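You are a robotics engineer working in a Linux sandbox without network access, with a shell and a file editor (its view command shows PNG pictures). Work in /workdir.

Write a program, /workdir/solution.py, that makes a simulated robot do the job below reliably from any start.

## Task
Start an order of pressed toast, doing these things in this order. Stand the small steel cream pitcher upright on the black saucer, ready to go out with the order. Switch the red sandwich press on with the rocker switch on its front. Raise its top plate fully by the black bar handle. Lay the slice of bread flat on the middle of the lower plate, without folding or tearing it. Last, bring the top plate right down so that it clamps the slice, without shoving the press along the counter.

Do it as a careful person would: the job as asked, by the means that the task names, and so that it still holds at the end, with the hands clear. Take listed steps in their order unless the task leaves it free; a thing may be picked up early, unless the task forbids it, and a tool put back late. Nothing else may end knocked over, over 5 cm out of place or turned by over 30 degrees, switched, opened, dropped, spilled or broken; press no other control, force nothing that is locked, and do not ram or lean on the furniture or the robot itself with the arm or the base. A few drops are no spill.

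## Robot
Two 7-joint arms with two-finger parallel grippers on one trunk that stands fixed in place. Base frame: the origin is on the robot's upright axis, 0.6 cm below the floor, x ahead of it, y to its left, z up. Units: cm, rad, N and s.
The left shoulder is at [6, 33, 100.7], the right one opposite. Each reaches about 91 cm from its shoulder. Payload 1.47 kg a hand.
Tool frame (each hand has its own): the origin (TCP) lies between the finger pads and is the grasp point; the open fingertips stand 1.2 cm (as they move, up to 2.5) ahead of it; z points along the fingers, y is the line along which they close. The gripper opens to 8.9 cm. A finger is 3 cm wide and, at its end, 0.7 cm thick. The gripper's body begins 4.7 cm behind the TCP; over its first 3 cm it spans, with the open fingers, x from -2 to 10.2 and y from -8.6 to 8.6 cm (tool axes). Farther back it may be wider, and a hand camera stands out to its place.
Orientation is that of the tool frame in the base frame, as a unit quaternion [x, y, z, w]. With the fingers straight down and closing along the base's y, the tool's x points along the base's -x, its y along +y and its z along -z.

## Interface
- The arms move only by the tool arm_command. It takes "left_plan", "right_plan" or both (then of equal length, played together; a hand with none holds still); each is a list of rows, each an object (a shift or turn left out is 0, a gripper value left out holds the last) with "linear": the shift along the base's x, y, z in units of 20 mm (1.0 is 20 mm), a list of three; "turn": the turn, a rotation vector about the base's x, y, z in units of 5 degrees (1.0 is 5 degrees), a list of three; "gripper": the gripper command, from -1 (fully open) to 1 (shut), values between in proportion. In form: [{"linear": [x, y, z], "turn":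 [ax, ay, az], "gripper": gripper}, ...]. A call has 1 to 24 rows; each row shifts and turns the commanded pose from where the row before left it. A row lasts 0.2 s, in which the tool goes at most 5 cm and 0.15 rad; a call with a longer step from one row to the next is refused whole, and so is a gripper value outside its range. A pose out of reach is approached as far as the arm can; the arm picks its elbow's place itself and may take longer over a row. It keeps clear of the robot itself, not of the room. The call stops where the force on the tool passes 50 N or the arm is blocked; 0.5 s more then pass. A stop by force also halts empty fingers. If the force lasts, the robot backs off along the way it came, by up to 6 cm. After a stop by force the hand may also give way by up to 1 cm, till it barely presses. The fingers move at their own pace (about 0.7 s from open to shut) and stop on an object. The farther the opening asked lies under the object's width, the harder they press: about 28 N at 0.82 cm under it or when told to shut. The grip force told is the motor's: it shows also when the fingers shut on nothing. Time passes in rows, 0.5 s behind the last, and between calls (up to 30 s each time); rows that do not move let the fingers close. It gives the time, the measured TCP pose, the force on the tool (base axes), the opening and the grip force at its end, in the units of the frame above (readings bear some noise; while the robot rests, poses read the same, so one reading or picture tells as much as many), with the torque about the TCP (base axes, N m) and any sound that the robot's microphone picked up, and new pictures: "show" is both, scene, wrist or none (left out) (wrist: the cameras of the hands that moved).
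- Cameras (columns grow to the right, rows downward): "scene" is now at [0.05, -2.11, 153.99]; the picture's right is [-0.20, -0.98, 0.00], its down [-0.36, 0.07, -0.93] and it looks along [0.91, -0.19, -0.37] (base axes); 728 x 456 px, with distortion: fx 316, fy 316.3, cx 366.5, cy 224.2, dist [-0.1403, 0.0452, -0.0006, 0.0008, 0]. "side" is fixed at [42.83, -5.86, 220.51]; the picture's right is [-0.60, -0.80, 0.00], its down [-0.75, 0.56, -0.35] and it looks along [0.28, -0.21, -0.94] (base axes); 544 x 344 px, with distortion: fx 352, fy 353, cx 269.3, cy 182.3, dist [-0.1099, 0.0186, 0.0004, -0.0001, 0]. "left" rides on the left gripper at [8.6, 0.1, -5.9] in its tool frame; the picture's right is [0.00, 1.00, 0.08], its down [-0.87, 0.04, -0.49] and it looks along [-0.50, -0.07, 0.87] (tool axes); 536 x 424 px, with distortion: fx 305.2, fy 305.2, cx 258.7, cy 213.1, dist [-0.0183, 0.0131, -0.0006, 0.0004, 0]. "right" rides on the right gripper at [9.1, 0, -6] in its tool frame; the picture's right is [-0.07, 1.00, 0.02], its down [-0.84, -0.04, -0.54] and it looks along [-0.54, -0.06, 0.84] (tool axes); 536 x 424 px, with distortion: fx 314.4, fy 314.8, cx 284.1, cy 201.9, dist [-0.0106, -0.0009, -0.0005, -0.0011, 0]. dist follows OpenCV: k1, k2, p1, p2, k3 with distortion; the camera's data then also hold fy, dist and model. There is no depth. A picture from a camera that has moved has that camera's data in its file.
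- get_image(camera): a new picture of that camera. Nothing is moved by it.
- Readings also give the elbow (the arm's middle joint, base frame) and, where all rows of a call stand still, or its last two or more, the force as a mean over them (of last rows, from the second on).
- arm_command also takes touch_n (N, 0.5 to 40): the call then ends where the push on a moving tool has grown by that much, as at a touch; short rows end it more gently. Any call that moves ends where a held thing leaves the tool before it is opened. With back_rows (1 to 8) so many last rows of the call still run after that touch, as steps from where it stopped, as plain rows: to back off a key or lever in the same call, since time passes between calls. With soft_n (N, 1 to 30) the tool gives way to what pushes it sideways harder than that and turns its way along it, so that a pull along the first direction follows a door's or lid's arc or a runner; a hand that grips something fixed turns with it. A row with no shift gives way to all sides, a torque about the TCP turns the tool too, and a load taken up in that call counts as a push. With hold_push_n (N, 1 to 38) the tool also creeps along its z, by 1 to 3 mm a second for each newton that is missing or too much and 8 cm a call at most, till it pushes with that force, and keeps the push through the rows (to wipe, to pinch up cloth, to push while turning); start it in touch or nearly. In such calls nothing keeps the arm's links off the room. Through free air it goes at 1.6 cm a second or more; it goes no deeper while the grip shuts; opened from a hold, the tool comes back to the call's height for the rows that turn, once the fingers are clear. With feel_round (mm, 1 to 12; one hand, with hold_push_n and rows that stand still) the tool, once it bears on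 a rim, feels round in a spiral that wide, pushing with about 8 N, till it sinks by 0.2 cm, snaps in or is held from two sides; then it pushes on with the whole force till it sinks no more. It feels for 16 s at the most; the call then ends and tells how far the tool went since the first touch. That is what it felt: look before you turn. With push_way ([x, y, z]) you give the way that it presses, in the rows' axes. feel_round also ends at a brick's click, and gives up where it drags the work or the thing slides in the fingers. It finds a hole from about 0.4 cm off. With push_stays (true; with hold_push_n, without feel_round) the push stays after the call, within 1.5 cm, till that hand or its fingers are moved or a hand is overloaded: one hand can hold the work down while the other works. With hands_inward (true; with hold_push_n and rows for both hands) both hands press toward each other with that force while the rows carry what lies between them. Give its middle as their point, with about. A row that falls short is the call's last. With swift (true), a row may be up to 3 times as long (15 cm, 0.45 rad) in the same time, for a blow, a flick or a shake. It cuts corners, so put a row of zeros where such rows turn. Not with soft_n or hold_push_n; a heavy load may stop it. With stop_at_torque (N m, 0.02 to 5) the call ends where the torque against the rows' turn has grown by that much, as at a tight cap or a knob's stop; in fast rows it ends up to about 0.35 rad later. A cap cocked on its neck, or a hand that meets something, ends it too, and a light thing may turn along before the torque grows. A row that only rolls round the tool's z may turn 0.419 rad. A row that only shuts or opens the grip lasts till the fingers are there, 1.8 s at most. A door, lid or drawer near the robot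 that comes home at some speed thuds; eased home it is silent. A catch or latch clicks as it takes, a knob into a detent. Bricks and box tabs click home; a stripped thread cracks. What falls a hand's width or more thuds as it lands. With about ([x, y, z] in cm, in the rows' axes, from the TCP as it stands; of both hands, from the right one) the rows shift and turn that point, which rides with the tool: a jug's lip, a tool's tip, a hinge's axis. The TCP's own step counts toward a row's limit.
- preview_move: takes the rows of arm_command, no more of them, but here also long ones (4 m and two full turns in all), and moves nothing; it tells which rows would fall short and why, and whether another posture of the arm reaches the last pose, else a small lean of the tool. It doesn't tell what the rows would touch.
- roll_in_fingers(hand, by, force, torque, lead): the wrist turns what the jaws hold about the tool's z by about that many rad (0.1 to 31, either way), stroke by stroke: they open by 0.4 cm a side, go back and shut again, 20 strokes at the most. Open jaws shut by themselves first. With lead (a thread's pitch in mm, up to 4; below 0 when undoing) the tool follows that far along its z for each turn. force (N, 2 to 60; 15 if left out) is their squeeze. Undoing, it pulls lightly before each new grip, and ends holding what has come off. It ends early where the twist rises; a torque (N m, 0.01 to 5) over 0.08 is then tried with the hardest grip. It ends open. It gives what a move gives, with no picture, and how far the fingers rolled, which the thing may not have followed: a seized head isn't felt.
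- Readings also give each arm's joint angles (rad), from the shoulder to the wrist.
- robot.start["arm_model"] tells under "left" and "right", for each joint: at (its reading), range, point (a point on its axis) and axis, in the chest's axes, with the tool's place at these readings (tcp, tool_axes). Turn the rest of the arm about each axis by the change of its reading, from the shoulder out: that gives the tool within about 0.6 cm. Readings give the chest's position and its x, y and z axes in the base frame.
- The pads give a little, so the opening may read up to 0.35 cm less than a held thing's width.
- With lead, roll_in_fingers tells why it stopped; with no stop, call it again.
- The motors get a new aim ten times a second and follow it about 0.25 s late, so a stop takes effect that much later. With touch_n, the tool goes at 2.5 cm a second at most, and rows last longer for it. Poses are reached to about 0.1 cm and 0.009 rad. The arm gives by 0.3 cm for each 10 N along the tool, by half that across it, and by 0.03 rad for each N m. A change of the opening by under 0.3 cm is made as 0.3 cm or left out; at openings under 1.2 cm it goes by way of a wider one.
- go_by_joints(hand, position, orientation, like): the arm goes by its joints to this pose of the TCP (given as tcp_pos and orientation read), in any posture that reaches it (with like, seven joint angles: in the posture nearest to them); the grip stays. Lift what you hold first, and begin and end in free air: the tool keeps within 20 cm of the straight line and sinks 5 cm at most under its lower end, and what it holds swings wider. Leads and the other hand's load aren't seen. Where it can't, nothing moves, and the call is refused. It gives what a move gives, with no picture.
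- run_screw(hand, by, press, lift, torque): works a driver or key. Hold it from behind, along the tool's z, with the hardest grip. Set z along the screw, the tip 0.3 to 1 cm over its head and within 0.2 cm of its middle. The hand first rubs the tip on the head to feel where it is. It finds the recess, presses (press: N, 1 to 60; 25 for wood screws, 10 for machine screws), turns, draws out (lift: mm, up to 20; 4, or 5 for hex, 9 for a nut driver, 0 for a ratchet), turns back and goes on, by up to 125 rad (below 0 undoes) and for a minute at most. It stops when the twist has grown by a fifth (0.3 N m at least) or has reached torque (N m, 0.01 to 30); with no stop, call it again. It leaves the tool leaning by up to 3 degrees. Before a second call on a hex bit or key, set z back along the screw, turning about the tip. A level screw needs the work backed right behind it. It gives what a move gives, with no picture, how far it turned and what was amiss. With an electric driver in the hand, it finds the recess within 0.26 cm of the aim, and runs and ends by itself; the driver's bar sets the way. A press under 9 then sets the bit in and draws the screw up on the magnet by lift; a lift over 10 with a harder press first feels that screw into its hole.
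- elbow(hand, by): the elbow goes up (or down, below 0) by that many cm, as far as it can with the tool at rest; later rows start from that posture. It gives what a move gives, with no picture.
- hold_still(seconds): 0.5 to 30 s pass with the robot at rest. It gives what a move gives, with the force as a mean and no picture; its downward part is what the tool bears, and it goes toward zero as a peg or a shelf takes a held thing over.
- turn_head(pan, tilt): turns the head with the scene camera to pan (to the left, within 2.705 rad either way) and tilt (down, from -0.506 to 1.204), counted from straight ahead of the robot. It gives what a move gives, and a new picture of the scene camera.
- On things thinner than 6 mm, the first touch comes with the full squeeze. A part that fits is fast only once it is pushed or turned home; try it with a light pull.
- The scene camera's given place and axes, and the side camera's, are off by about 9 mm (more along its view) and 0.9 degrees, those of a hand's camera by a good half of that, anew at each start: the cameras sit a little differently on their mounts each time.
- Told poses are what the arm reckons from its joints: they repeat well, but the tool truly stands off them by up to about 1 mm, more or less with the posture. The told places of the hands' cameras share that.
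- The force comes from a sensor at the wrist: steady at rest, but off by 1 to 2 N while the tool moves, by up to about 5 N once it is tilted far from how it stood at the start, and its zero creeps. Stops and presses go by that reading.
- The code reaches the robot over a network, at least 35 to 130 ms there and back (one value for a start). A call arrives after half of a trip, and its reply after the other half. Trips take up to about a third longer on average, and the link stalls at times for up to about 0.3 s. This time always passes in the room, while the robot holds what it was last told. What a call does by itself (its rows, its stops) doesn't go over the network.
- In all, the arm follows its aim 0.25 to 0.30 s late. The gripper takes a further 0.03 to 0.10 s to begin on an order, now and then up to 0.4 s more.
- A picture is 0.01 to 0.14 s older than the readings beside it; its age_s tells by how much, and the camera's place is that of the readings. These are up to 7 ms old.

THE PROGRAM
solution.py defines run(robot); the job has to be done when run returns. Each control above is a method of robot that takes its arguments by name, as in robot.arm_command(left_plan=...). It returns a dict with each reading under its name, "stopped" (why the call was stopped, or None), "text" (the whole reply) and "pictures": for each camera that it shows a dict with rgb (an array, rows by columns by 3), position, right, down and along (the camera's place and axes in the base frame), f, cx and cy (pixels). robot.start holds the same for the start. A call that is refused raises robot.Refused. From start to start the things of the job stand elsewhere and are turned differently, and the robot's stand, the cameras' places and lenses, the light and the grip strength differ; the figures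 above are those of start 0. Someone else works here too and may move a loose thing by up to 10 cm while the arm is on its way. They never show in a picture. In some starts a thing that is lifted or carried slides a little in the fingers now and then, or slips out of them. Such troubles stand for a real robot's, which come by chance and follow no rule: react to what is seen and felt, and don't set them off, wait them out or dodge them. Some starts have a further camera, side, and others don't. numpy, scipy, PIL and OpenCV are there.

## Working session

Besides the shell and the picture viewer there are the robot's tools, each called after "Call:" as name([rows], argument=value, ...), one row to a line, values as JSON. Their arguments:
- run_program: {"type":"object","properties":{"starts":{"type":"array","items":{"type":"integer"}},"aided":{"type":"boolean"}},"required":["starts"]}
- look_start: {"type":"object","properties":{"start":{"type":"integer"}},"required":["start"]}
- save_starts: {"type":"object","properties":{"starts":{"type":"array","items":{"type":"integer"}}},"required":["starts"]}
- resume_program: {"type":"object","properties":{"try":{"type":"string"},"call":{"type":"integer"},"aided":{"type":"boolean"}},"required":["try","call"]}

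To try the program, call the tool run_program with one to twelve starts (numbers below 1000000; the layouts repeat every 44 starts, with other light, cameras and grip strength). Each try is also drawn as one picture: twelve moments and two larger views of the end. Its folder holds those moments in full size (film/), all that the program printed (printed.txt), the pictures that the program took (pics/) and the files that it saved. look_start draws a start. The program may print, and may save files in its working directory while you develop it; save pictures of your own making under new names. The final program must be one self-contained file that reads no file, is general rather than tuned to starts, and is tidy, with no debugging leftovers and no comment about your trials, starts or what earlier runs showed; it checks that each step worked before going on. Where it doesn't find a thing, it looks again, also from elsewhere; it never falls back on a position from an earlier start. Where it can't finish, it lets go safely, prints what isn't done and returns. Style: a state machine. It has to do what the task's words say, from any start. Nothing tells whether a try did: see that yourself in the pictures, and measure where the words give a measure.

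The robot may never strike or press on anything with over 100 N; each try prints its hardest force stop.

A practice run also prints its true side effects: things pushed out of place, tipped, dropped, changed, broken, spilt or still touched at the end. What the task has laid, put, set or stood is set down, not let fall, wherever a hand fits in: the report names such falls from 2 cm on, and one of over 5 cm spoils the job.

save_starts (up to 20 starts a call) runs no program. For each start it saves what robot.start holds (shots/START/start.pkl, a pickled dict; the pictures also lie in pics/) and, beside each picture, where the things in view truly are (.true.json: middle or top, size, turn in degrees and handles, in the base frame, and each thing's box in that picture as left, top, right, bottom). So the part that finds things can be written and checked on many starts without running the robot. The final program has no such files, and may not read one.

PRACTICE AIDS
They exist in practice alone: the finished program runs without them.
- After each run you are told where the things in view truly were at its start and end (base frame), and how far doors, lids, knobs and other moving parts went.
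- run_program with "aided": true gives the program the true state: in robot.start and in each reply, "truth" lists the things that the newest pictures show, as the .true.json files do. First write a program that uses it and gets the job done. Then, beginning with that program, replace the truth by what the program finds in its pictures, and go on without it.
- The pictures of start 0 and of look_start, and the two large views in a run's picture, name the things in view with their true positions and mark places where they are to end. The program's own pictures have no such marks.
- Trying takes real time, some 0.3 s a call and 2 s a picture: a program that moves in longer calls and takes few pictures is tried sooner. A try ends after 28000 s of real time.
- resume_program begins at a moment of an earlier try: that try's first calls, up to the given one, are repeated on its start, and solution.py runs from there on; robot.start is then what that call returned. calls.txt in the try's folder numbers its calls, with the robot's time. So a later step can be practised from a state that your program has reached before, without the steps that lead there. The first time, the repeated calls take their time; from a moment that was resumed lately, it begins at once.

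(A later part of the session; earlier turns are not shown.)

View /workdir/pics/m.png

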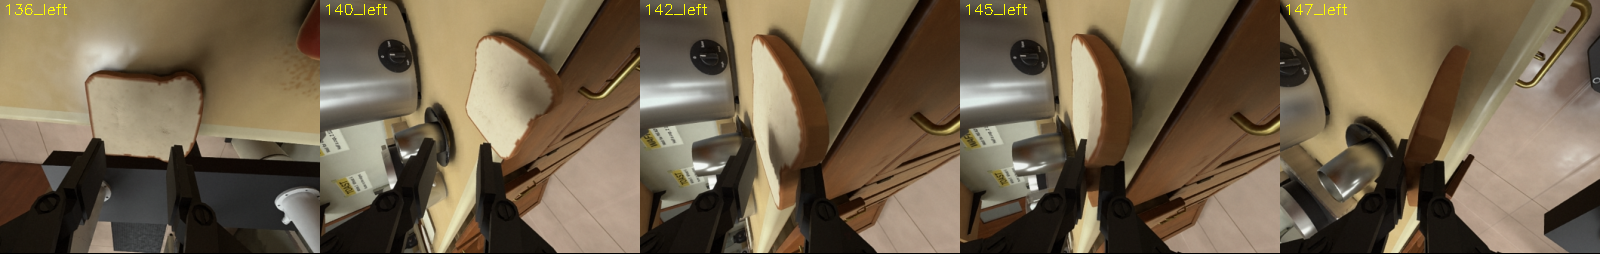

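```bash
cd /workdir && ls . src dev runs && wc -l src/* dev/* && cat src/a_geom.py src/b_arm.py
```

```text
.:
__pycache__
dev
fake.py
last.sh
lib.py
mk.sh
mont.py
pics
room.py
runs
shots
show.py
solution.py
src
start0
t.py
tab.py

dev:
aid.py
base.py
cam.py
e1.py
e2.py
e3.py
e4.py
e5.py
e6.py

runs:
002_start11
003_start11
004_start11
005_start11
006_start11
007_start11

src:
a_geom.py
b_arm.py
c_world.py
d_body.py
   81 src/a_geom.py
  102 src/b_arm.py
  113 src/c_world.py
  209 src/d_body.py
   30 dev/aid.py
   54 dev/base.py
   27 dev/cam.py
   23 dev/e1.py
   34 dev/e2.py
   11 dev/e3.py
   36 dev/e4.py
   22 dev/e5.py
   25 dev/e6.py
  767 total
"""Starts an order of pressed toast.

A state machine stands the cream pitcher on the saucer, switches the sandwich
press on, raises its top plate, lays the slice of bread on the lower plate and
brings the top plate down. Things are found with the head camera, measured with
the hand cameras and by touch, and every move is first tried on a model of the
arms and of what stands around them. Lengths are in cm and forces in N; angles
of tools and things are in degrees, those of joints in rad.
"""
import itertools

import cv2
import numpy as np
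from scipy import ndimage
from scipy.spatial.transform import Rotation

# ---------------------------------------------------------------- geometry

UP = np.array([0.0, 0.0, 1.0])
HANDS = ("left", "right")
OPEN = 8.89


def unit(v):
    v = np.asarray(v, float)
    return v / (np.linalg.norm(v, axis=-1, keepdims=True) + 1e-12)


def sin(a):
    return np.sin(np.radians(a))


def cos(a):
    return np.cos(np.radians(a))


def wrap(a, period=360.0):
    return (a + period / 2) % period - period / 2


def xyz(x, y, z):
    return np.stack(np.broadcast_arrays(x, y, z), -1).astype(float)


def level(a):
    """The level unit vector with that heading."""
    return xyz(cos(a), sin(a), 0.0)


def bearing(v):
    return float(np.degrees(np.arctan2(v[1], v[0])))


def turn(axis, a):
    return Rotation.from_rotvec(np.radians(a) * np.asarray(axis, float)).as_matrix()


def rotvec(R):
    return Rotation.from_matrix(R).as_rotvec()


def tool_frame(heading, pitch, roll=0.0):
    """Fingers along that heading, pitched down; at no roll the camera is on top."""
    z = level(heading) * cos(pitch) - UP * sin(pitch)
    x = level(heading) * sin(pitch) + UP * cos(pitch)
    return np.column_stack([x, np.cross(z, x), z]) @ turn(UP, roll)


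def lead(opening):
    """How far the fingertips stand ahead of the TCP at that opening."""
    return np.sqrt(5.5 ** 2 - (opening / 2 - 0.9) ** 2) - 2.99


def between(start, end, step, swing):
    """Poses on the straight way from one (position, axes) to another, the last included."""
    shift, spin = end[0] - start[0], rotvec(end[1] @ start[1].T)
    n = int(max(1, np.ceil(np.linalg.norm(shift) / step), np.ceil(np.linalg.norm(spin) / swing)))
    parts = np.arange(1, n + 1)[:, None] / n
    return list(zip(start[0] + shift * parts, Rotation.from_rotvec(spin * parts).as_matrix() @ start[1]))


# ---------------------------------------------------------------- arm model

# Balls that cover the right arm's links (the left arm is its mirror image): the number of
# joints that carry the ball, its place from the shoulder with all joints at zero, its radius.
LINK_BALLS = np.array([
    (2, 0, 5, 1, 6.2), (2, 0, 5, 10, 5.8), (2, 0, 1, 17, 5.5), (3, 1.5, 1, 23, 5.5),
    (3, 5.2, 2, 29.3, 5.8), (4, 5.2, -6, 29.3, 5.8), (4, 1.5, -6, 35, 5), (4, -2.5, -3, 41, 5),
    (4, -2.5, 0, 47, 4.6), (5, -2.5, -2.5, 52, 4.8), (5, -2.5, -7, 57, 4.2), (5, -2.5, -6, 63.5, 4.6),
    (6, -2.5, 1, 63.5, 4.8), (6, -9.5, 0, 63, 5), (6, -10.1, 0, 68, 4.4), (6, -10.1, 0, 72.5, 4.4)])
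FINGER_BALLS, HAND_BALLS = 24, 47


def hand_balls(opening):
    """Balls (x, y, z, radius) that cover the gripper in its tool frame, the fingers first."""
    y, tip = opening / 2, lead(opening)
    knuckle = (0, np.interp(opening, (0, 3, OPEN), (4.5, 5.9, 7.9)),
               np.interp(opening, (0, 3, OPEN), (-4.5, -5.0, -7.1)), 1.0)
    pad = [(x, y + 0.35, tip - back, 0.4) for x in (-1.2, 0, 1.2) for back in (0.4, 1.9, 3.5)]
    finger = pad + [(0, y + 0.75, tip - back, 0.7) for back in (1.5, 2.7, 3.9)]
    side = [knuckle, (0, y + 1.1, tip - 4.7, 1.1), (0, y + 2.6, tip - 6.2, 1.1), (0, 3.2, -7.2, 2.5),
            (0.8, 2.3, -10.5, 3.0), (-0.8, 2.3, -10.5, 3.0), (0, 4.5, -17, 1.4), (-4.0, 1.0, -9.2, 1.4),
            (-4.0, 1.0, -11.6, 1.4)]
    middle = [(0, 0, -8, 3.4), (0, 0, -13.5, 4.3), (5.3, 0, -10.8, 1.2), (7.2, 0, -9.5, 1.2), (9.5, 0, -7.6, 2.6)]
    mirror = np.array([1, -1, 1, 1])
    return np.vstack([finger, finger * mirror, side, side * mirror, middle])


class Arm:
    """Kinematics of one arm; all methods work on batches of joint angles."""

    def __init__(self, model, chest):
        self.limits = np.array(model["range"])
        self.points = np.array(model["point"]) + chest
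        self.axes = unit(model["axis"])
        self.tcp = np.array(model["tcp"]) + chest
        self.tool = Rotation.from_matrix(np.array(model["tool_axes"]).T).as_matrix()
        spins, shifts = self.links(-np.array([model["at"]]))
        self.points = np.einsum("kij,kj->ki", spins[0, :7], self.points) + shifts[0, :7]
        self.axes = np.einsum("kij,kj->ki", spins[0, :7], self.axes)
        self.tcp, self.tool = spins[0, 7] @ self.tcp + shifts[0, 7], spins[0, 7] @ self.tool
        self.shoulder = self.points[0]
        self.sense = np.sign(self.axes[0, 2])
        self.cover = LINK_BALLS[:, 1:4] * [1, self.sense, 1] + self.shoulder

    def links(self, q):
        spins = np.tile(np.eye(3), (len(q), 8, 1, 1))
        shifts = np.zeros((len(q), 8, 3))
        for k, (point, axis) in enumerate(zip(self.points, self.axes)):
            K = np.cross(np.eye(3), axis)
            a = q[:, k, None, None]
            spins[:, k + 1] = spins[:, k] @ (np.eye(3) + np.sin(a) * K + (1 - np.cos(a)) * (K @ K))
            shifts[:, k + 1] = shifts[:, k] + (spins[:, k] - spins[:, k + 1]) @ point
        return spins, shifts

    def pose(self, q):
        spins, shifts = self.links(q)
        return spins[:, 7] @ self.tcp + shifts[:, 7], spins[:, 7] @ self.tool

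    def follow(self, q, position, axes, rounds=3):
        """Goes to a pose with the least joint motion; gives the joints and what is left of the way."""
        for k in range(rounds + 1):
            spins, shifts = self.links(q)
            tcp = spins[:, 7] @ self.tcp + shifts[:, 7]
            error = np.hstack([(position - tcp) / 30, rotvec(axes @ (spins[:, 7] @ self.tool).transpose(0, 2, 1))])
            if k == rounds:
                return q, 30 * np.linalg.norm(error, axis=1)
            lines = np.einsum("nkij,kj->nki", spins[:, :7], self.axes)
            points = np.einsum("nkij,kj->nki", spins[:, :7], self.points) + shifts[:, :7]
            J = np.concatenate([np.cross(lines, tcp[:, None] - points) / 30, lines], 2)
            step = (J @ np.linalg.solve(J.transpose(0, 2, 1) @ J + 1e-3 * np.eye(6), error[..., None]))[..., 0]
            step /= np.maximum(1, np.abs(step).max(1, keepdims=True) / 0.4)
            q = np.clip(q + step, self.limits[:, 0] + 0.03, self.limits[:, 1] - 0.03)

    def postures(self, position, axes):
        """Several postures for each of these poses, with the index of the pose that each reaches."""
        seeds = np.array([(swivel, -0.2, -swivel, 1.7, *wrist, 0) for swivel in (-0.9, 0, 0.9)
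                          for wrist in ((0, 1.0), (1.5, 1.0), (-1.5, 1.0), (0, -0.7))])
        index = np.repeat(np.arange(len(position)), len(seeds))
        q, position, axes = np.tile(seeds, (len(position), 1)), position[index], axes[index]
        wrist = position - 25 * axes[:, :, 2] - self.shoulder
        q[:, 0] += self.sense * np.arctan2(wrist[:, 1], np.maximum(wrist[:, 0], 5))
        for _ in range(4):
            twist = self.pose(q)[1].transpose(0, 2, 1) @ axes
            roll = np.arctan2(twist[:, 1, 0] - twist[:, 0, 1], twist[:, 0, 0] + twist[:, 1, 1])
            q[:, 6] = wrap(q[:, 6] + self.sense * roll, 2 * np.pi)
            q, rest = self.follow(q, position, axes, 4)
        return q[rest < 0.05], index[rest < 0.05]

    def slack(self, q):
        """How far the joints are from their stops, and the elbow from straight."""
        return np.minimum(np.minimum(q - self.limits[:, 0], self.limits[:, 1] - q).min(1), q[:, 3] - 0.42)

    def balls(self, q, opening):
        """Centres and radii of the balls that cover gripper and links, in that order."""
        spins, shifts = self.links(q)
        hand = hand_balls(opening)
        link = LINK_BALLS[:, 0].astype(int)
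        on_hand = (self.tcp + hand[:, :3] @ self.tool.T) @ spins[:, 7].transpose(0, 2, 1) + shifts[:, 7, None]
        on_links = np.einsum("nkij,kj->nki", spins[:, link], self.cover) + shifts[:, link]
        return np.concatenate([on_hand, on_links], 1), np.r_[hand[:, 3], LINK_BALLS[:, 4]]
```

```bash
cd /workdir && cat src/c_world.py src/d_body.py
```

```text
# ---------------------------------------------------------------- the things and the room

PITCHER_RIM, PITCHER_BELLY, PITCHER_HEIGHT = 3.2, 3.8, 9.0
SAUCER_RADIUS, SAUCER_HEIGHT, SAUCER_FLOOR = 7.2, 2.1, 0.9
BOWL_RADIUS, BOWL_HEIGHT = 7.5, 4.7
BREAD_THICKNESS = 1.25
# The press in its own frame: from the counter under the hinge, x to its back, y to its left.
HINGE = np.array([0.0, 0.0, 7.15])
BAR = np.array([-30.1, 0.0, 8.55])
BAR_RADIUS = 1.1
ROCKER = np.array([-25.67, -11.0, 2.1])
PLATE = np.array([-13.5, 0.0, 5.9])
FULLY_RAISED = 100.0


def box(origin, axes, low, high, rounding=0.0):
    """The distance function of a box."""
    middle, half = np.add(low, high) / 2, np.subtract(high, low) / 2 - rounding

    def distance(points):
        out = np.abs((points - origin) @ axes - middle) - half
        return np.linalg.norm(np.maximum(out, 0), axis=-1) + np.minimum(out.max(-1), 0) - rounding
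    return distance


def drum(foot, radius, low, high):
    """The distance function of an upright cylinder."""
    def distance(points):
        aside = np.linalg.norm(points[..., :2] - foot[:2], axis=-1) - radius
        above = np.abs(points[..., 2] - foot[2] - (low + high) / 2) - (high - low) / 2
        return np.hypot(np.maximum(aside, 0), np.maximum(above, 0)) + np.minimum(np.maximum(aside, above), 0)
    return distance


def rod(a, b, radius):
    """The distance function of a rod with round ends."""
    a, along = np.asarray(a, float), np.subtract(b, a)

    def distance(points):
        part = np.clip((points - a) @ along / (along @ along), 0, 1)
        return np.linalg.norm(points - a - part[..., None] * along, axis=-1) - radius
    return distance


class Place:
    """Where a thing stands and how it is turned."""

    def __init__(self, at, yaw=0.0):
        self.at, self.yaw = np.array(at, float), float(yaw)
        self.axes = turn(UP, yaw)

    def world(self, points):
        return self.at + np.asarray(points, float) @ self.axes.T

    def local(self, points):
        return (np.asarray(points, float) - self.at) @ self.axes


def swung(points, angle):
    """Points of the shut top plate when it is raised by that angle (in the press's frame)."""
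    return HINGE + (np.asarray(points, float) - HINGE) @ turn((0, 1, 0), angle).T


class Kitchen:
    """What is known of the room. The counter's place is on its front edge, level with the
    cereal dispenser's left side, with x toward the wall."""

    def __init__(self):
        self.counter = self.press = self.kettle = self.bowl = None
        self.pitcher = self.saucer = self.bread = None
        self.kettle_radius = 0.0
        self.raised = 0.0

    @property
    def height(self):
        return self.counter.at[2]

    def solids(self, raised=None, without=()):
        """Distance functions of all that the arms keep clear of, by name."""
        raised = self.raised if raised is None else raised
        room, press = (self.counter.at, self.counter.axes), self.press
        top_axes = press.axes @ turn((0, 1, 0), raised)
        handle = press.world(swung([(-25, 10, 9.3), BAR + (0, 10, 0), BAR - (0, 10, 0), (-25, -10, 9.3)], raised))
        solids = {
            "counter": box(*room, (0, -60, -95), (70, 250, 0)),
            "drawers": box(*room, (-17, -60, -95), (5, 250, -4.8)),
            "back wall": box(*room, (60, -60, 0), (99, 250, 150)),
            "shelf": box(*room, (36, 0, 51), (70, 250, 85)),
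            "dispenser": box(*room, (27, -60, 0), (70, 2, 150)),
            "side wall": box(*room, (-150, -99, -95), (70, -46, 150)),
            "jam bins": box(*room, (-150, -60, 15), (-4, -33, 33)),
            "side shelf": box(*room, (-150, -60, 40), (2, -28, 150)),
            "back table": box(*room, (-150, -60, -95), (-62, 250, 0)),
            "press": box(press.at, press.axes, (-25.4, -15, -3), (1.5, 15, PLATE[2]), 1.0),
            "top plate": box(press.world(HINGE), top_axes, (-25.4, -15, -1.0), (0.5, 15, 4.3), 1.0),
            "left stay": rod(*handle[:2], BAR_RADIUS), "bar": rod(*handle[1:3], BAR_RADIUS),
            "right stay": rod(*handle[2:], BAR_RADIUS)}
        if self.kettle:
            solids["kettle"] = drum(self.kettle.at, self.kettle_radius + 0.5, 0, 36)
            solids["kettle handles"] = drum(self.kettle.at, self.kettle_radius + 5, 22, 31)
        if self.bowl:
            solids["bowl"] = drum(self.bowl.at, BOWL_RADIUS, 0, BOWL_HEIGHT)
        if self.pitcher:
            solids["pitcher"] = drum(self.pitcher.at, PITCHER_RIM + 0.2, 0, PITCHER_HEIGHT)
            solids["ear"] = box(self.pitcher.at, self.pitcher.axes, (3, -0.4, 2), (6.9, 0.4, 8.3), 0.4)
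        if self.saucer:
            beside = self.counter.local(self.saucer.at)[1]
            solids["saucer"] = drum(self.saucer.at, SAUCER_RADIUS, 0, SAUCER_HEIGHT)
            solids["batter cup"] = box(*room, (4, beside + 10, 0), (70, 250, 12))
            solids["waffle iron"] = box(*room, (10, beside + 22, 0), (70, 250, 24))
        return {name: solid for name, solid in solids.items() if name not in without}


# ---------------------------------------------------------------- planning and moving

class Trouble(Exception):
    """A step did not work out."""


class Body:
    """The robot: its readings, its moves, and the choice of hand and posture for them."""

    def __init__(self, robot):
        self.robot = robot
        self.now = dict(robot.start)
        chest = np.array(self.now["chest position"])
        self.arms = {hand: Arm(self.now["arm_model"][hand], chest) for hand in HANDS}
        self.aim = {hand: self.pose(hand) for hand in HANDS}

    def call(self, control, **arguments):
        reply = getattr(self.robot, control)(**arguments)
        self.now.update(reply)
        return reply

    def pose(self, hand):
        return np.array(self.now[hand + "_tcp_pos"]), Rotation.from_quat(self.now[hand + "_orientation"]).as_matrix()

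    def joints(self, hand):
        return np.array(self.now[hand + "_joint angles"])

    def opening(self, hand):
        return float(np.clip(self.now[hand + "_opening"], 0, OPEN))

    def force(self, hand):
        return np.array(self.now[hand + "_wrist_force"])

    def glide(self, hand, poses, step=3.0, swing=0.12, opening=None, **options):
        """Goes through the poses in rows of at most that step and swing; tells why it stopped, if it did."""
        poses = list(poses)
        way = [self.aim[hand]]
        for pose in poses:
            way += between(way[-1], pose, step, swing)
        rows = [{"linear": ((b[0] - a[0]) / 2).tolist(), "turn": (np.degrees(rotvec(b[1] @ a[1].T)) / 5).tolist()}
                for a, b in zip(way, way[1:])]
        if opening is not None:
            rows[0]["gripper"] = float(1 - 2 * opening / OPEN)
        for first in range(0, len(rows), 24):
            part = rows[first:first + 24]
            stopped = self.call("arm_command", **{hand + "_plan": part}, **options)["stopped"]
            if stopped:
                self.aim[hand] = self.pose(hand)
                return stopped
            self.aim[hand] = way[first + len(part)]
        if np.linalg.norm(self.aim[hand][0] - self.pose(hand)[0]) > 1.5:
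            self.aim[hand] = self.pose(hand)
            return "the hand fell short"
        return None

    def move(self, hand, poses, **options):
        """A glide that has to get to its end."""
        stopped = self.glide(hand, poses, **options)
        if stopped:
            raise Trouble(stopped)

    def shifted(self, hand, shift):
        return [(self.aim[hand][0] + shift, self.aim[hand][1])]

    def grip(self, hand, opening):
        self.glide(hand, [self.aim[hand]], opening=opening)

    def own_parts(self, hand):
        """Distance functions of the trunk, the head and the other arm."""
        other = HANDS[hand == "left"]
        centres = self.arms[other].balls(self.joints(other)[None], OPEN)[0][0, HAND_BALLS:]
        shoulder, elbow, wrist = self.arms[other].shoulder, centres[4:6].mean(0), centres[11:13].mean(0)
        return {"mast": rod((-9, 0, 70), (-7, 0, 150), 5), "head": rod((-5, -3, 155), (-5, 3, 155), 10),
                "other column": rod(shoulder - 30 * UP, shoulder, 8), "other upper arm": rod(shoulder, elbow, 10),
                "other forearm": rod(elbow, wrist, 10), "other hand": rod(centres[13], self.pose(other)[0], 11)}

    def strain(self, hand, q, opening, solids, touched=()):
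        """For each posture its least clearance, and a cost that grows near things and joint stops.

        The fingers are not held against the solids named in touched."""
        arm = self.arms[hand]
        centres, radii = arm.balls(q, opening)
        radii = radii + 1.0 * (np.arange(len(radii)) >= HAND_BALLS + 2)
        gaps = [(solid(centres) - radii)[:, FINGER_BALLS * (name in touched):].min(1)
                for name, solid in {**solids, **self.own_parts(hand)}.items()]
        outer = np.r_[0, 12, FINGER_BALLS:HAND_BALLS, HAND_BALLS + 11:len(radii)]
        inner = np.arange(HAND_BALLS, HAND_BALLS + 4)
        apart = np.linalg.norm(centres[:, outer, None] - centres[:, None, inner], axis=-1)
        gaps.append((apart - radii[outer, None] - radii[inner]).min((1, 2)))
        gaps.append((rod(arm.shoulder - 30 * UP, arm.shoulder, 7.5)(centres[:, outer]) - radii[outer]).min(1))
        gaps = np.array(gaps)
        return gaps.min(0), 3 * np.exp(-np.maximum(gaps, -9)).sum(0) + 3 * np.exp(-arm.slack(q) / 0.15)

    def choose(self, ways, stages, hands=HANDS):
        """Picks the hand, the way and the first posture that keep best clear, and goes there.

        A way is (cost, poses, note). A stage is (opening, solids, touched) and holds on the
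        stretch up to the pose of the same number. Gives the hand, the poses and the note."""
        positions = np.array([[pose[0] for pose in way[1]] for way in ways])
        axes = np.array([[pose[1] for pose in way[1]] for way in ways])
        liking = np.array([way[0] for way in ways], float)
        rough = np.zeros(len(ways))
        for k, (opening, solids, touched) in enumerate(stages):
            balls = hand_balls(opening)
            centres = positions[:, k, None] + balls[:, :3] @ axes[:, k].transpose(0, 2, 1)
            gaps = np.array([(solid(centres) - balls[:, 3])[:, FINGER_BALLS * (name in touched):].min(1)
                             for name, solid in solids.items()])
            rough = np.maximum(rough, np.where(gaps.min(0) > 0, 3 * np.exp(-np.abs(gaps)).sum(0), np.inf))
        found = []
        for hand in hands:
            reach = np.linalg.norm(positions - 24.7 * axes[..., 2] - self.arms[hand].shoulder, axis=-1).max(1)
            order = [k for k in np.argsort(rough + liking) if np.isfinite(rough[k]) and reach[k] < 72.5]
            for first in range(0, len(order), 40):
                batch = np.array(order[first:first + 40])
                if found and rough[batch[0]] + liking[batch[0]] > min(f[0] for f in found) - 0.1:
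                    break
                found += [(cost + liking[batch[k]], hand, q, batch[k])
                          for cost, q, k in self.rehearse(hand, positions[batch], axes[batch], stages)]
        found.sort(key=lambda f: f[0])
        for cost, hand, q, k in found[:12]:
            if self.travel(hand, q, stages[0][1], ways[k][1][0]):
                print('   chose',hand,round(cost,2),ways[k][2],q.round(2)) #DBG
                return hand, ways[k][1], ways[k][2]
        raise Trouble("no hand has a clear way")

    def rehearse(self, hand, positions, axes, stages):
        """Runs the model arm along the ways; gives (cost, first posture, way) for each clear run."""
        arm = self.arms[hand]
        q, index = arm.postures(positions[:, 0], axes[:, 0])
        first, cost = q, np.zeros(len(q))
        for k, stage in enumerate(stages):
            before = max(k - 1, 0)
            shift = positions[:, k] - positions[:, before]
            spin = rotvec(axes[:, k] @ axes[:, before].transpose(0, 2, 1))
            n = int(1 + max(np.linalg.norm(shift, axis=1).max() / 6, np.linalg.norm(spin, axis=1).max() / 0.25))
            for part in np.arange(1, n + 1) / n:
                if not len(q):
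                    return []
                last = q
                q, rest = arm.follow(q, (positions[:, before] + part * shift)[index],
                                     (Rotation.from_rotvec(part * spin).as_matrix() @ axes[:, before])[index])
                gap, strain = self.strain(hand, q, *stage)
                jump = np.abs(q - last).max(1)
                cost = np.maximum(cost, strain + 4 * np.maximum(jump - 0.3, 0))
                keep = (rest < 0.1) & (gap > 0) & (arm.slack(q) > 0.06)
                q, index, first, cost = q[keep], index[keep], first[keep], cost[keep]
        cost = cost + 0.04 * np.linalg.norm(first - self.joints(hand), axis=1) + 0.05 * np.abs(first[:, 4])
        return list(zip(cost, first, index))

    def route(self, hand, goal, solids):
        """Postures, from the present one to the goal, between which the joints can go straight."""
        arm, start, opening = self.arms[hand], self.joints(hand), self.opening(hand)
        ends = self.strain(hand, np.array([start, goal]), opening, solids)[0]
        parts = np.linspace(0, 1, 22)[:, None]

        def clear(a, b):
            q = (a[:, None] + (b - a)[:, None] * parts).reshape(-1, 7)
            need = np.minimum(*(gap - 0.3 + 2 * np.abs(q - end).max(1) for gap, end in zip(ends, (start, goal))))
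            return (self.strain(hand, q, opening, solids)[0] > np.minimum(need, 1.5)).reshape(len(a), -1).all(1)

        if clear(start[None], goal[None])[0]:
            return [start, goal]
        random = np.random.default_rng(0)
        trees = [[[start]], [[goal]]]
        for spread in np.linspace(0.15, 0.6, 10):
            tips = [np.array([path[-1] for path in tree]) for tree in trees]
            a, b = (random.choice(tip, 70) for tip in tips)
            via = a + (b - a) * random.beta(0.6, 0.6, (70, 1)) + random.normal(0, spread, (70, 7))
            via = via[(arm.slack(via) > 0.1) & (self.strain(hand, via, opening, solids)[0] > 1.5)]
            if not len(via):
                continue
            nearest = [np.linalg.norm((via[:, None] - tip)[..., :6], axis=-1).argmin(1) for tip in tips]
            free = [clear(tip[near], via) for tip, near in zip(tips, nearest)]
            routes = [trees[0][nearest[0][k]] + [via[k]] + trees[1][nearest[1][k]][::-1]
                      for k in np.flatnonzero(free[0] & free[1])]
            if routes:
                rest, route = min(routes, key=lambda r: np.linalg.norm(np.diff(r, axis=0), axis=1).sum())[1:], [start]
                while rest:
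                    k = max(np.flatnonzero(clear(np.tile(route[-1], (len(rest), 1)), np.array(rest))), default=0)
                    route, rest = route + [rest[k]], rest[k + 1:]
                return route
            for tree, near, ok in zip(trees, nearest, free):
                tree += [tree[near[k]] + [via[k]] for k in np.flatnonzero(ok)]
        return None

    def travel(self, hand, goal, solids, pose=None):
        """Takes the arm to a posture by its joints; tells whether it got there."""
        route = self.route(hand, goal, solids)
        if route is None:
            print('   no route',hand,goal.round(2)) #DBG
            return False
        stops = np.vstack([np.linspace(a, b, 2 + int(np.abs((b - a) / [1, 1, 1, 1, 1, 1, 3]).max() / 1.0))[1:]
                           for a, b in zip(route, route[1:])])
        poses = list(zip(*self.arms[hand].pose(stops)))
        poses[-1] = pose or poses[-1]
        for q, (position, axes) in zip(stops, poses):
            try:
                stopped = self.call("go_by_joints", hand=hand, position=position.tolist(),
                                    orientation=Rotation.from_matrix(axes).as_quat().tolist(), like=q.tolist())["stopped"]
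            except self.robot.Refused as e:
                print('   refused',e) #DBG
                return False
            self.aim[hand] = self.pose(hand) if stopped else (position, axes)
            if np.abs(q-self.joints(hand)).max()>.05: print('   posture off',(q-self.joints(hand)).round(2)) #DBG
            if stopped:
                raise Trouble(stopped)
        return True
```

```bash
cd /workdir && cat mk.sh dev/aid.py dev/e4.py dev/e5.py dev/e6.py dev/cam.py lib.py
```

```text
#!/bin/bash
cd /workdir; cat src/*.py "$@" > solution.py; python3 -m py_compile solution.py; date
import time, pickle, json, glob
np.set_printoptions(precision=2,suppress=True,linewidth=150)
class DBody(Body):
    def __init__(s,robot,n=11):
        if 'arm_model' not in robot.start: robot.start['arm_model']=pickle.load(open(f'/workdir/shots/{n}/start.pkl','rb'))['arm_model']
        if 'left_tcp_pos' not in robot.start: robot.start.update(robot.hold_still(seconds=.5))
        super().__init__(robot); s.T={x['name']:x for x in robot.start.get('truth',[])}; s.t0=time.time(); s.n=0
    def call(s,c,**k):
        r=super().call(c,**k)
        for x in r.get('truth') or []: s.T[x['name']]=x
        return r
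    def pic(s,c,tag=''):
        p=dict(s.call('get_image',camera=c)['pictures'][c]); s.n+=1
        if c in HANDS: p['pose']=s.pose(c); p['opening']=s.opening(c)
        p['truth']=dict(s.T); pickle.dump(p,open(f'v{s.n:02d}_{c}_{tag}.pkl','wb')); return p
    def say(s,h,tag,*a): print(tag,'t',s.now['t'],s.pose(h)[0],'F',s.force(h),'w',s.opening(h),'g',s.now[h+'_grip_force'],(s.now['stopped'] or '')[:70],*a)
    def bread(s,tag=''):
        t=s.T['slice of bread']; print('   bread',tag,t['centre'],t['corners'],t['top_z'],'real',round(time.time()-s.t0)); return np.array(t['centre'])
def kitchen11(T):
    K=Kitchen(); z0=91.92
    K.counter=Place(Place((69.4,-48,z0),-3.2).world((-31.5,11,0)),-3.2)
    K.press=Place((74.3,-14.2,z0),-7.0); K.kettle=Place((88.3,30.6,z0)); K.kettle_radius=15
    K.bowl=Place((58,-38.9,z0)); K.pitcher=Place((69,14.6,z0),80); K.saucer=Place((57.6,34.1,z0))
    return K
def look_ways(target,dist,headings,downs):
    ways=[]
    for hd,dn in itertools.product(headings,downs):
        R=tool_frame(hd,dn-22); c=target-dist*tool_frame(hd,dn)[:,2]
        ways.append((abs(hd-headings[0])/100+abs(dn-downs[0])/50,[(c-R@[8.8,0,-6],R)],(hd,dn)))
    return ways
def run(robot):
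    b=DBody(robot); K=kitchen11(b.T); P=K.press
    def look(h,t,d,hs,ds,tag):
        try: b.choose(look_ways(t,d,hs,ds),[(OPEN,K.solids(),())],[h]); b.pic(h,tag)
        except Trouble as e: print(tag,e)
    look('left',K.pitcher.at+9*UP,20,[0,-15,-30],[70,60],'pit')
    b.grip('left',4); b.pic('left','pit'); b.grip('left',OPEN)
    look('left',P.world((-12,15,5)),28,[-75,-60],[30,40,50],'pressside')
    ways=[]
    for hd,pt,z in itertools.product(range(-90,91,10),range(30,91,10),(6.5,7.2)):
        R=tool_frame(hd,pt); g=K.pitcher.at+z*UP; e=K.saucer.at+(z+1.2)*UP; back=-3*R[:,2]+4*UP
        ways.append((0,[(g+back,R),(g,R),(g+3*UP,R),(e+1.8*UP,R),(e,R),(e+back,R)],(hd,pt,z)))
    S=K.solids(); S2=K.solids(without=('pitcher','ear'))
    h,po,n=b.choose(ways,[(OPEN,S,()),(OPEN,S,('pitcher',))]+[(OPEN,S2,())]*4,['left'])
    b.pic(h,'pre'); b.move(h,po[1:2],step=1); b.say(h,'at'); b.pic(h,'at'); b.grip(h,5.5); b.say(h,'grip')
    b.move(h,po[2:3],step=.7); b.say(h,'up',b.T['cream pitcher']); b.move(h,po[3:4],step=1.2); b.pic(h,'over')
    b.glide(h,b.shifted(h,-3*UP),step=.2,touch_n=3); b.say(h,'down',b.T['cream pitcher']); b.grip(h,OPEN); b.move(h,po[5:],step=1); b.pic(h,'set'); print(b.T['cream pitcher'])
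    K.pitcher=Place(K.saucer.at+1.2*UP,80)
    print(b.travel('left',np.array([-.3,-.7,0,2.0,0,1.6,0]),K.solids()))
    look('right',P.world((-17,0,10)),32,[10,30,0],[70,60],'press'); b.grip('right',4); b.pic('right','press')
    look('right',P.world((-20,-12,6)),22,[60,50],[35,45,55],'press')
    b.grip('right',0)
    ways=[]; tips=np.array([(x,y,lead(0)) for x in(-1.45,1.45) for y in(-.65,.65)]); u=P.axes[:,0]
    for hd,pt,ro in itertools.product(range(-10,61,5),range(20,61,5),range(-120,121,15)):
        R=tool_frame(P.yaw+hd,pt,ro); d=tips@R.T@u; k=np.argsort(-d)
        if d[k[0]]-d[k[1]]<.3: continue
        p=P.world(ROCKER)-R@tips[k[0]]
        ways.append((0,[(p-1*u-7*R[:,2],R),(p-1*u,R),(p+.2*u,R)],(hd,pt,ro)))
    S=K.solids(); h,po,n=b.choose(ways,[(0,S,())]+[(0,S,('press',))]*2)
    b.pic(h,'sw'); b.move(h,po[1:2],step=1); b.pic(h,'sw'); b.move(h,b.shifted(h,.7*u))
    for k in range(8):
        b.glide(h,b.shifted(h,.1*u)); b.say(h,'sw',b.T['sandwich press switch']['now'],b.T['sandwich press plate']['pivot'])
        if abs(b.force(h)@u)>9: break
    b.move(h,po[1::-1]); b.pic(h,'swon')
    look('right',P.world((-20,-12,6)),22,[60,50],[35,45,55],'on')
    look('right',P.world((-17,0,10)),32,[10,30,0],[70,60],'on')
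def run(robot):
    b=DBody(robot); K=kitchen11(b.T); P=K.press; K.pitcher=Place(K.saucer.at+.9*UP,80)
    def look(h,t,d,hs,ds,tag):
        try: b.choose(look_ways(t,d,hs,ds),[(OPEN,K.solids(),())],[h]); b.pic(h,tag)
        except Trouble as e: print(tag,e)
    def st(): t=b.T['sandwich press plate']; return t['now'],t['pivot']
    W=4.2; b.grip('right',W)
    def at(a,p0,p1,ro):
        R=tool_frame(P.yaw,p0+(p1-p0)*a/100,ro); return P.world(swung(BAR,a))-.5*R[:,2],R
    A=[0,25,50,75,100]; ways=[]
    for p0,p1,ro in itertools.product((20,30,40,50),(10,25,40,55),(90,-90)):
        g=at(0,p0,p1,ro); ways.append((abs(100+p0-p1)/100,[(g[0]-7*g[1][:,2],g[1])]+[at(a,p0,p1,ro) for a in A],(p0,p1,ro)))
    h,po,n=b.choose(ways,[(W,K.solids(),())]+[(W if a==0 else 2.6,K.solids(a),('bar',)) for a in A],['right'])
    b.pic(h,'bar'); b.move(h,po[1:2],step=1.5); b.say(h,'at'); b.grip(h,1.0); b.say(h,'shut',st()); b.grip(h,b.opening(h)+.5); b.say(h,'cage',st()); b.pic(h,'cage')
    def arc(a0,a1): b.move(h,[at(a,*n) for a in np.linspace(a0,a1,int(abs(a1-a0)/2.5)+2)[1:]],touch_n=20); b.say(h,a1,st(),b.force(h)@P.axes@turn((0,1,0),a1))
    arc(0,10); arc(10,30); arc(30,22); arc(22,50); arc(50,44); arc(44,60); b.grip(h,1.0); b.say(h,'shut')
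    for a in (60,70,80,90): arc(a,a+(10 if a<90 else 8))
    b.pic(h,'top'); b.grip(h,3.2); b.say(h,'open',st()); b.move(h,b.shifted(h,-7*b.aim[h][1][:,2]),step=1.5); b.say(h,'off',st()); b.pic(h,'top')
    b.grip(h,OPEN); K.raised=100
    look('right',P.world((-13,0,6)),30,[10,30,0],[65,55],'plate'); b.pic('scene')
    look('right',P.world((-13,0,9)),34,[50,40],[30,40,50],'plate'); print(st())
    print(b.travel('right',np.array([-.3,-.7,0,2.0,0,1.6,0]),K.solids(100))); b.pic('scene')
def at_tip(tip,hd,pt,ro,w):
    R=tool_frame(hd,pt,ro); dn=R[:,1]*np.sign(ro)
    return tip-lead(w)*R[:,2]-dn*w/2,R
def run(robot):
    b=DBody(robot); K=kitchen11(b.T); P=K.press; C=K.counter; K.pitcher=Place(K.saucer.at+.9*UP,80); K.raised=100
    S=K.solids(); br=C.local(b.bread()); print(br); h='left'; W=3.0
    b.grip(h,W)
    ways=[(abs(hd)/50,[at_tip(C.world((-3,br[1]-10,3)),C.yaw+hd,25,ro,W),at_tip(C.world((-1.5,br[1]-10,-.2)),C.yaw+hd,25,ro,W)],(hd,ro)) for hd in(0,-15,-30) for ro in(90,-90)]
    h,po,n=b.choose(ways,[(W,S,())]*2,[h]); b.move(h,po[1:]); R=po[0][1]
    off=C.world((-1.5,br[1]-10,-.2))-po[1][0]; ex=[]
    for dz in(0,-.6):
        b.move(h,[(po[1][0]+dz*UP,R)]); b.glide(h,b.shifted(h,3*C.axes[:,0]),step=.2,touch_n=2); t=C.local(b.pose(h)[0]+off); t[0]+=1.5*abs(sin(n[0])); print('edge',t); ex.append(t[0])
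    b.pic(h,'edge'); b.move(h,po[1::-1]); C=K.counter=Place(C.world((ex[1],0,0)),C.yaw); S=K.solids(); br=C.local(b.bread()); br[2]=0
    b.grip(h,4.5); ways=[]; goal=np.array([1.8,br[1],0])
    for k in(0,180):
        def fp(c,yaw,z): R=tool_frame(yaw+k,90); return C.world(c)+level(yaw)*1.0+(z+lead(4.5))*UP,R
        ways.append((0,[fp(br,12.5,7),fp(br,12.5,1.0),fp(goal,C.yaw,1.0),fp(goal,C.yaw,7)],k))
    h,po,n=b.choose(ways,[(4.5,S,())]*4,[h]); b.move(h,po[1:3],step=1); b.say(h,'dragged'); b.move(h,po[3:],step=2); b.bread('dragged'); b.pic(h,'dragged'); b.grip(h,W)
    ways=[]; G=.8
    for hd,ro in itertools.product((0,-15,-30,15,30),(90,-90)):
        a=C.yaw+hd; t=C.world((-.25-1.5*abs(sin(hd)),br[1]+2*sin(hd),0)); f=level(a)
        ways.append((abs(hd)/30,[at_tip(t-3*f+7*UP,a,35,ro,W),at_tip(t-3.5*f-.7*UP,a,25,ro,W),at_tip(t-.9*UP,a,25,ro,W),at_tip(t-.3*UP,a,25,ro,W),at_tip(t+9*UP+3*f,a,60,ro,G)],(hd,ro)))
    h,po,n=b.choose(ways,[(W,S,('counter',))]*5,[h]); b.pic(h,'pre'); b.move(h,po[1:4],step=1.2); b.say(h,'under'); b.bread(); b.pic(h,'under')
    b.grip(h,G); b.say(h,'shut'); b.bread(); b.pic(h,'shut')
    b.glide(h,po[4:],step=1,swing=.08); b.say(h,'up'); b.bread(); b.pic(h,'up'); b.bread()
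import numpy as np, cv2, json
def load(f):
    f=f[:-4] if f.endswith('.png') else f
    d=json.load(open(f+'.json')); d['rgb']=cv2.imread(f+'.png')[:,:,::-1].copy(); return d
class Cam:
    def __init__(s,d):
        s.rgb=d['rgb']; s.c=np.array(d['position'],float); s.A=np.array([d['right'],d['down'],d['along']],float)
        s.K=np.array([[d['f'],0,d['cx']],[0,d.get('fy',d['f']),d['cy']],[0,0,1.]]); s.d=np.array(d.get('dist',[0]*5),float)
    def px(s,P):
        P=np.asarray(P,float); X=(P.reshape(-1,3)-s.c)@s.A.T
        return cv2.projectPoints(X,np.zeros(3),np.zeros(3),s.K,s.d)[0].reshape(P.shape[:-1]+(2,))
    def ray(s,uv):
        n=cv2.undistortPointsIter(np.asarray(uv,float).reshape(-1,1,2),s.K,s.d,None,None,(3,50,1e-6)).reshape(-1,2)
        return np.c_[n,np.ones(len(n))]@s.A
    def on(s,uv,z):
        r=s.ray(uv); return s.c+r*((z-s.c[2])/r[:,2])[:,None]
    def plane(s,o,ex,ey,w,h,res,grid=0):
        a=(np.arange(int(w/res))*res-w/2); b=(np.arange(int(h/res))*res-h/2)
        P=np.array(o)+a[None,:,None]*np.array(ex)+b[:,None,None]*np.array(ey)
        m=s.px(P).astype(np.float32); im=cv2.remap(s.rgb[:,:,::-1],m[...,0],m[...,1],cv2.INTER_CUBIC)
        if grid:
            g=im.copy()
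            for k in range(-50,50):
                c=(0,255,0) if k%5==0 else (255,200,0)
                x=int(round((k*grid+w/2)/res)); cv2.line(g,(x,0),(x,9999),c,1); y=int(round((k*grid+h/2)/res)); cv2.line(g,(0,y),(9999,y),c,1)
            im=cv2.addWeighted(im,.75,g,.25,0)
        return im
import glob
for _f in sorted(glob.glob('/workdir/src/*.py')): exec(compile(open(_f).read(),_f,'exec'))
import pickle, json, sys, time
from mont import mont
from tab import truth
from dev.cam import load
def start(s): return pickle.load(open(f'/workdir/shots/{s}/start.pkl','rb'))
```

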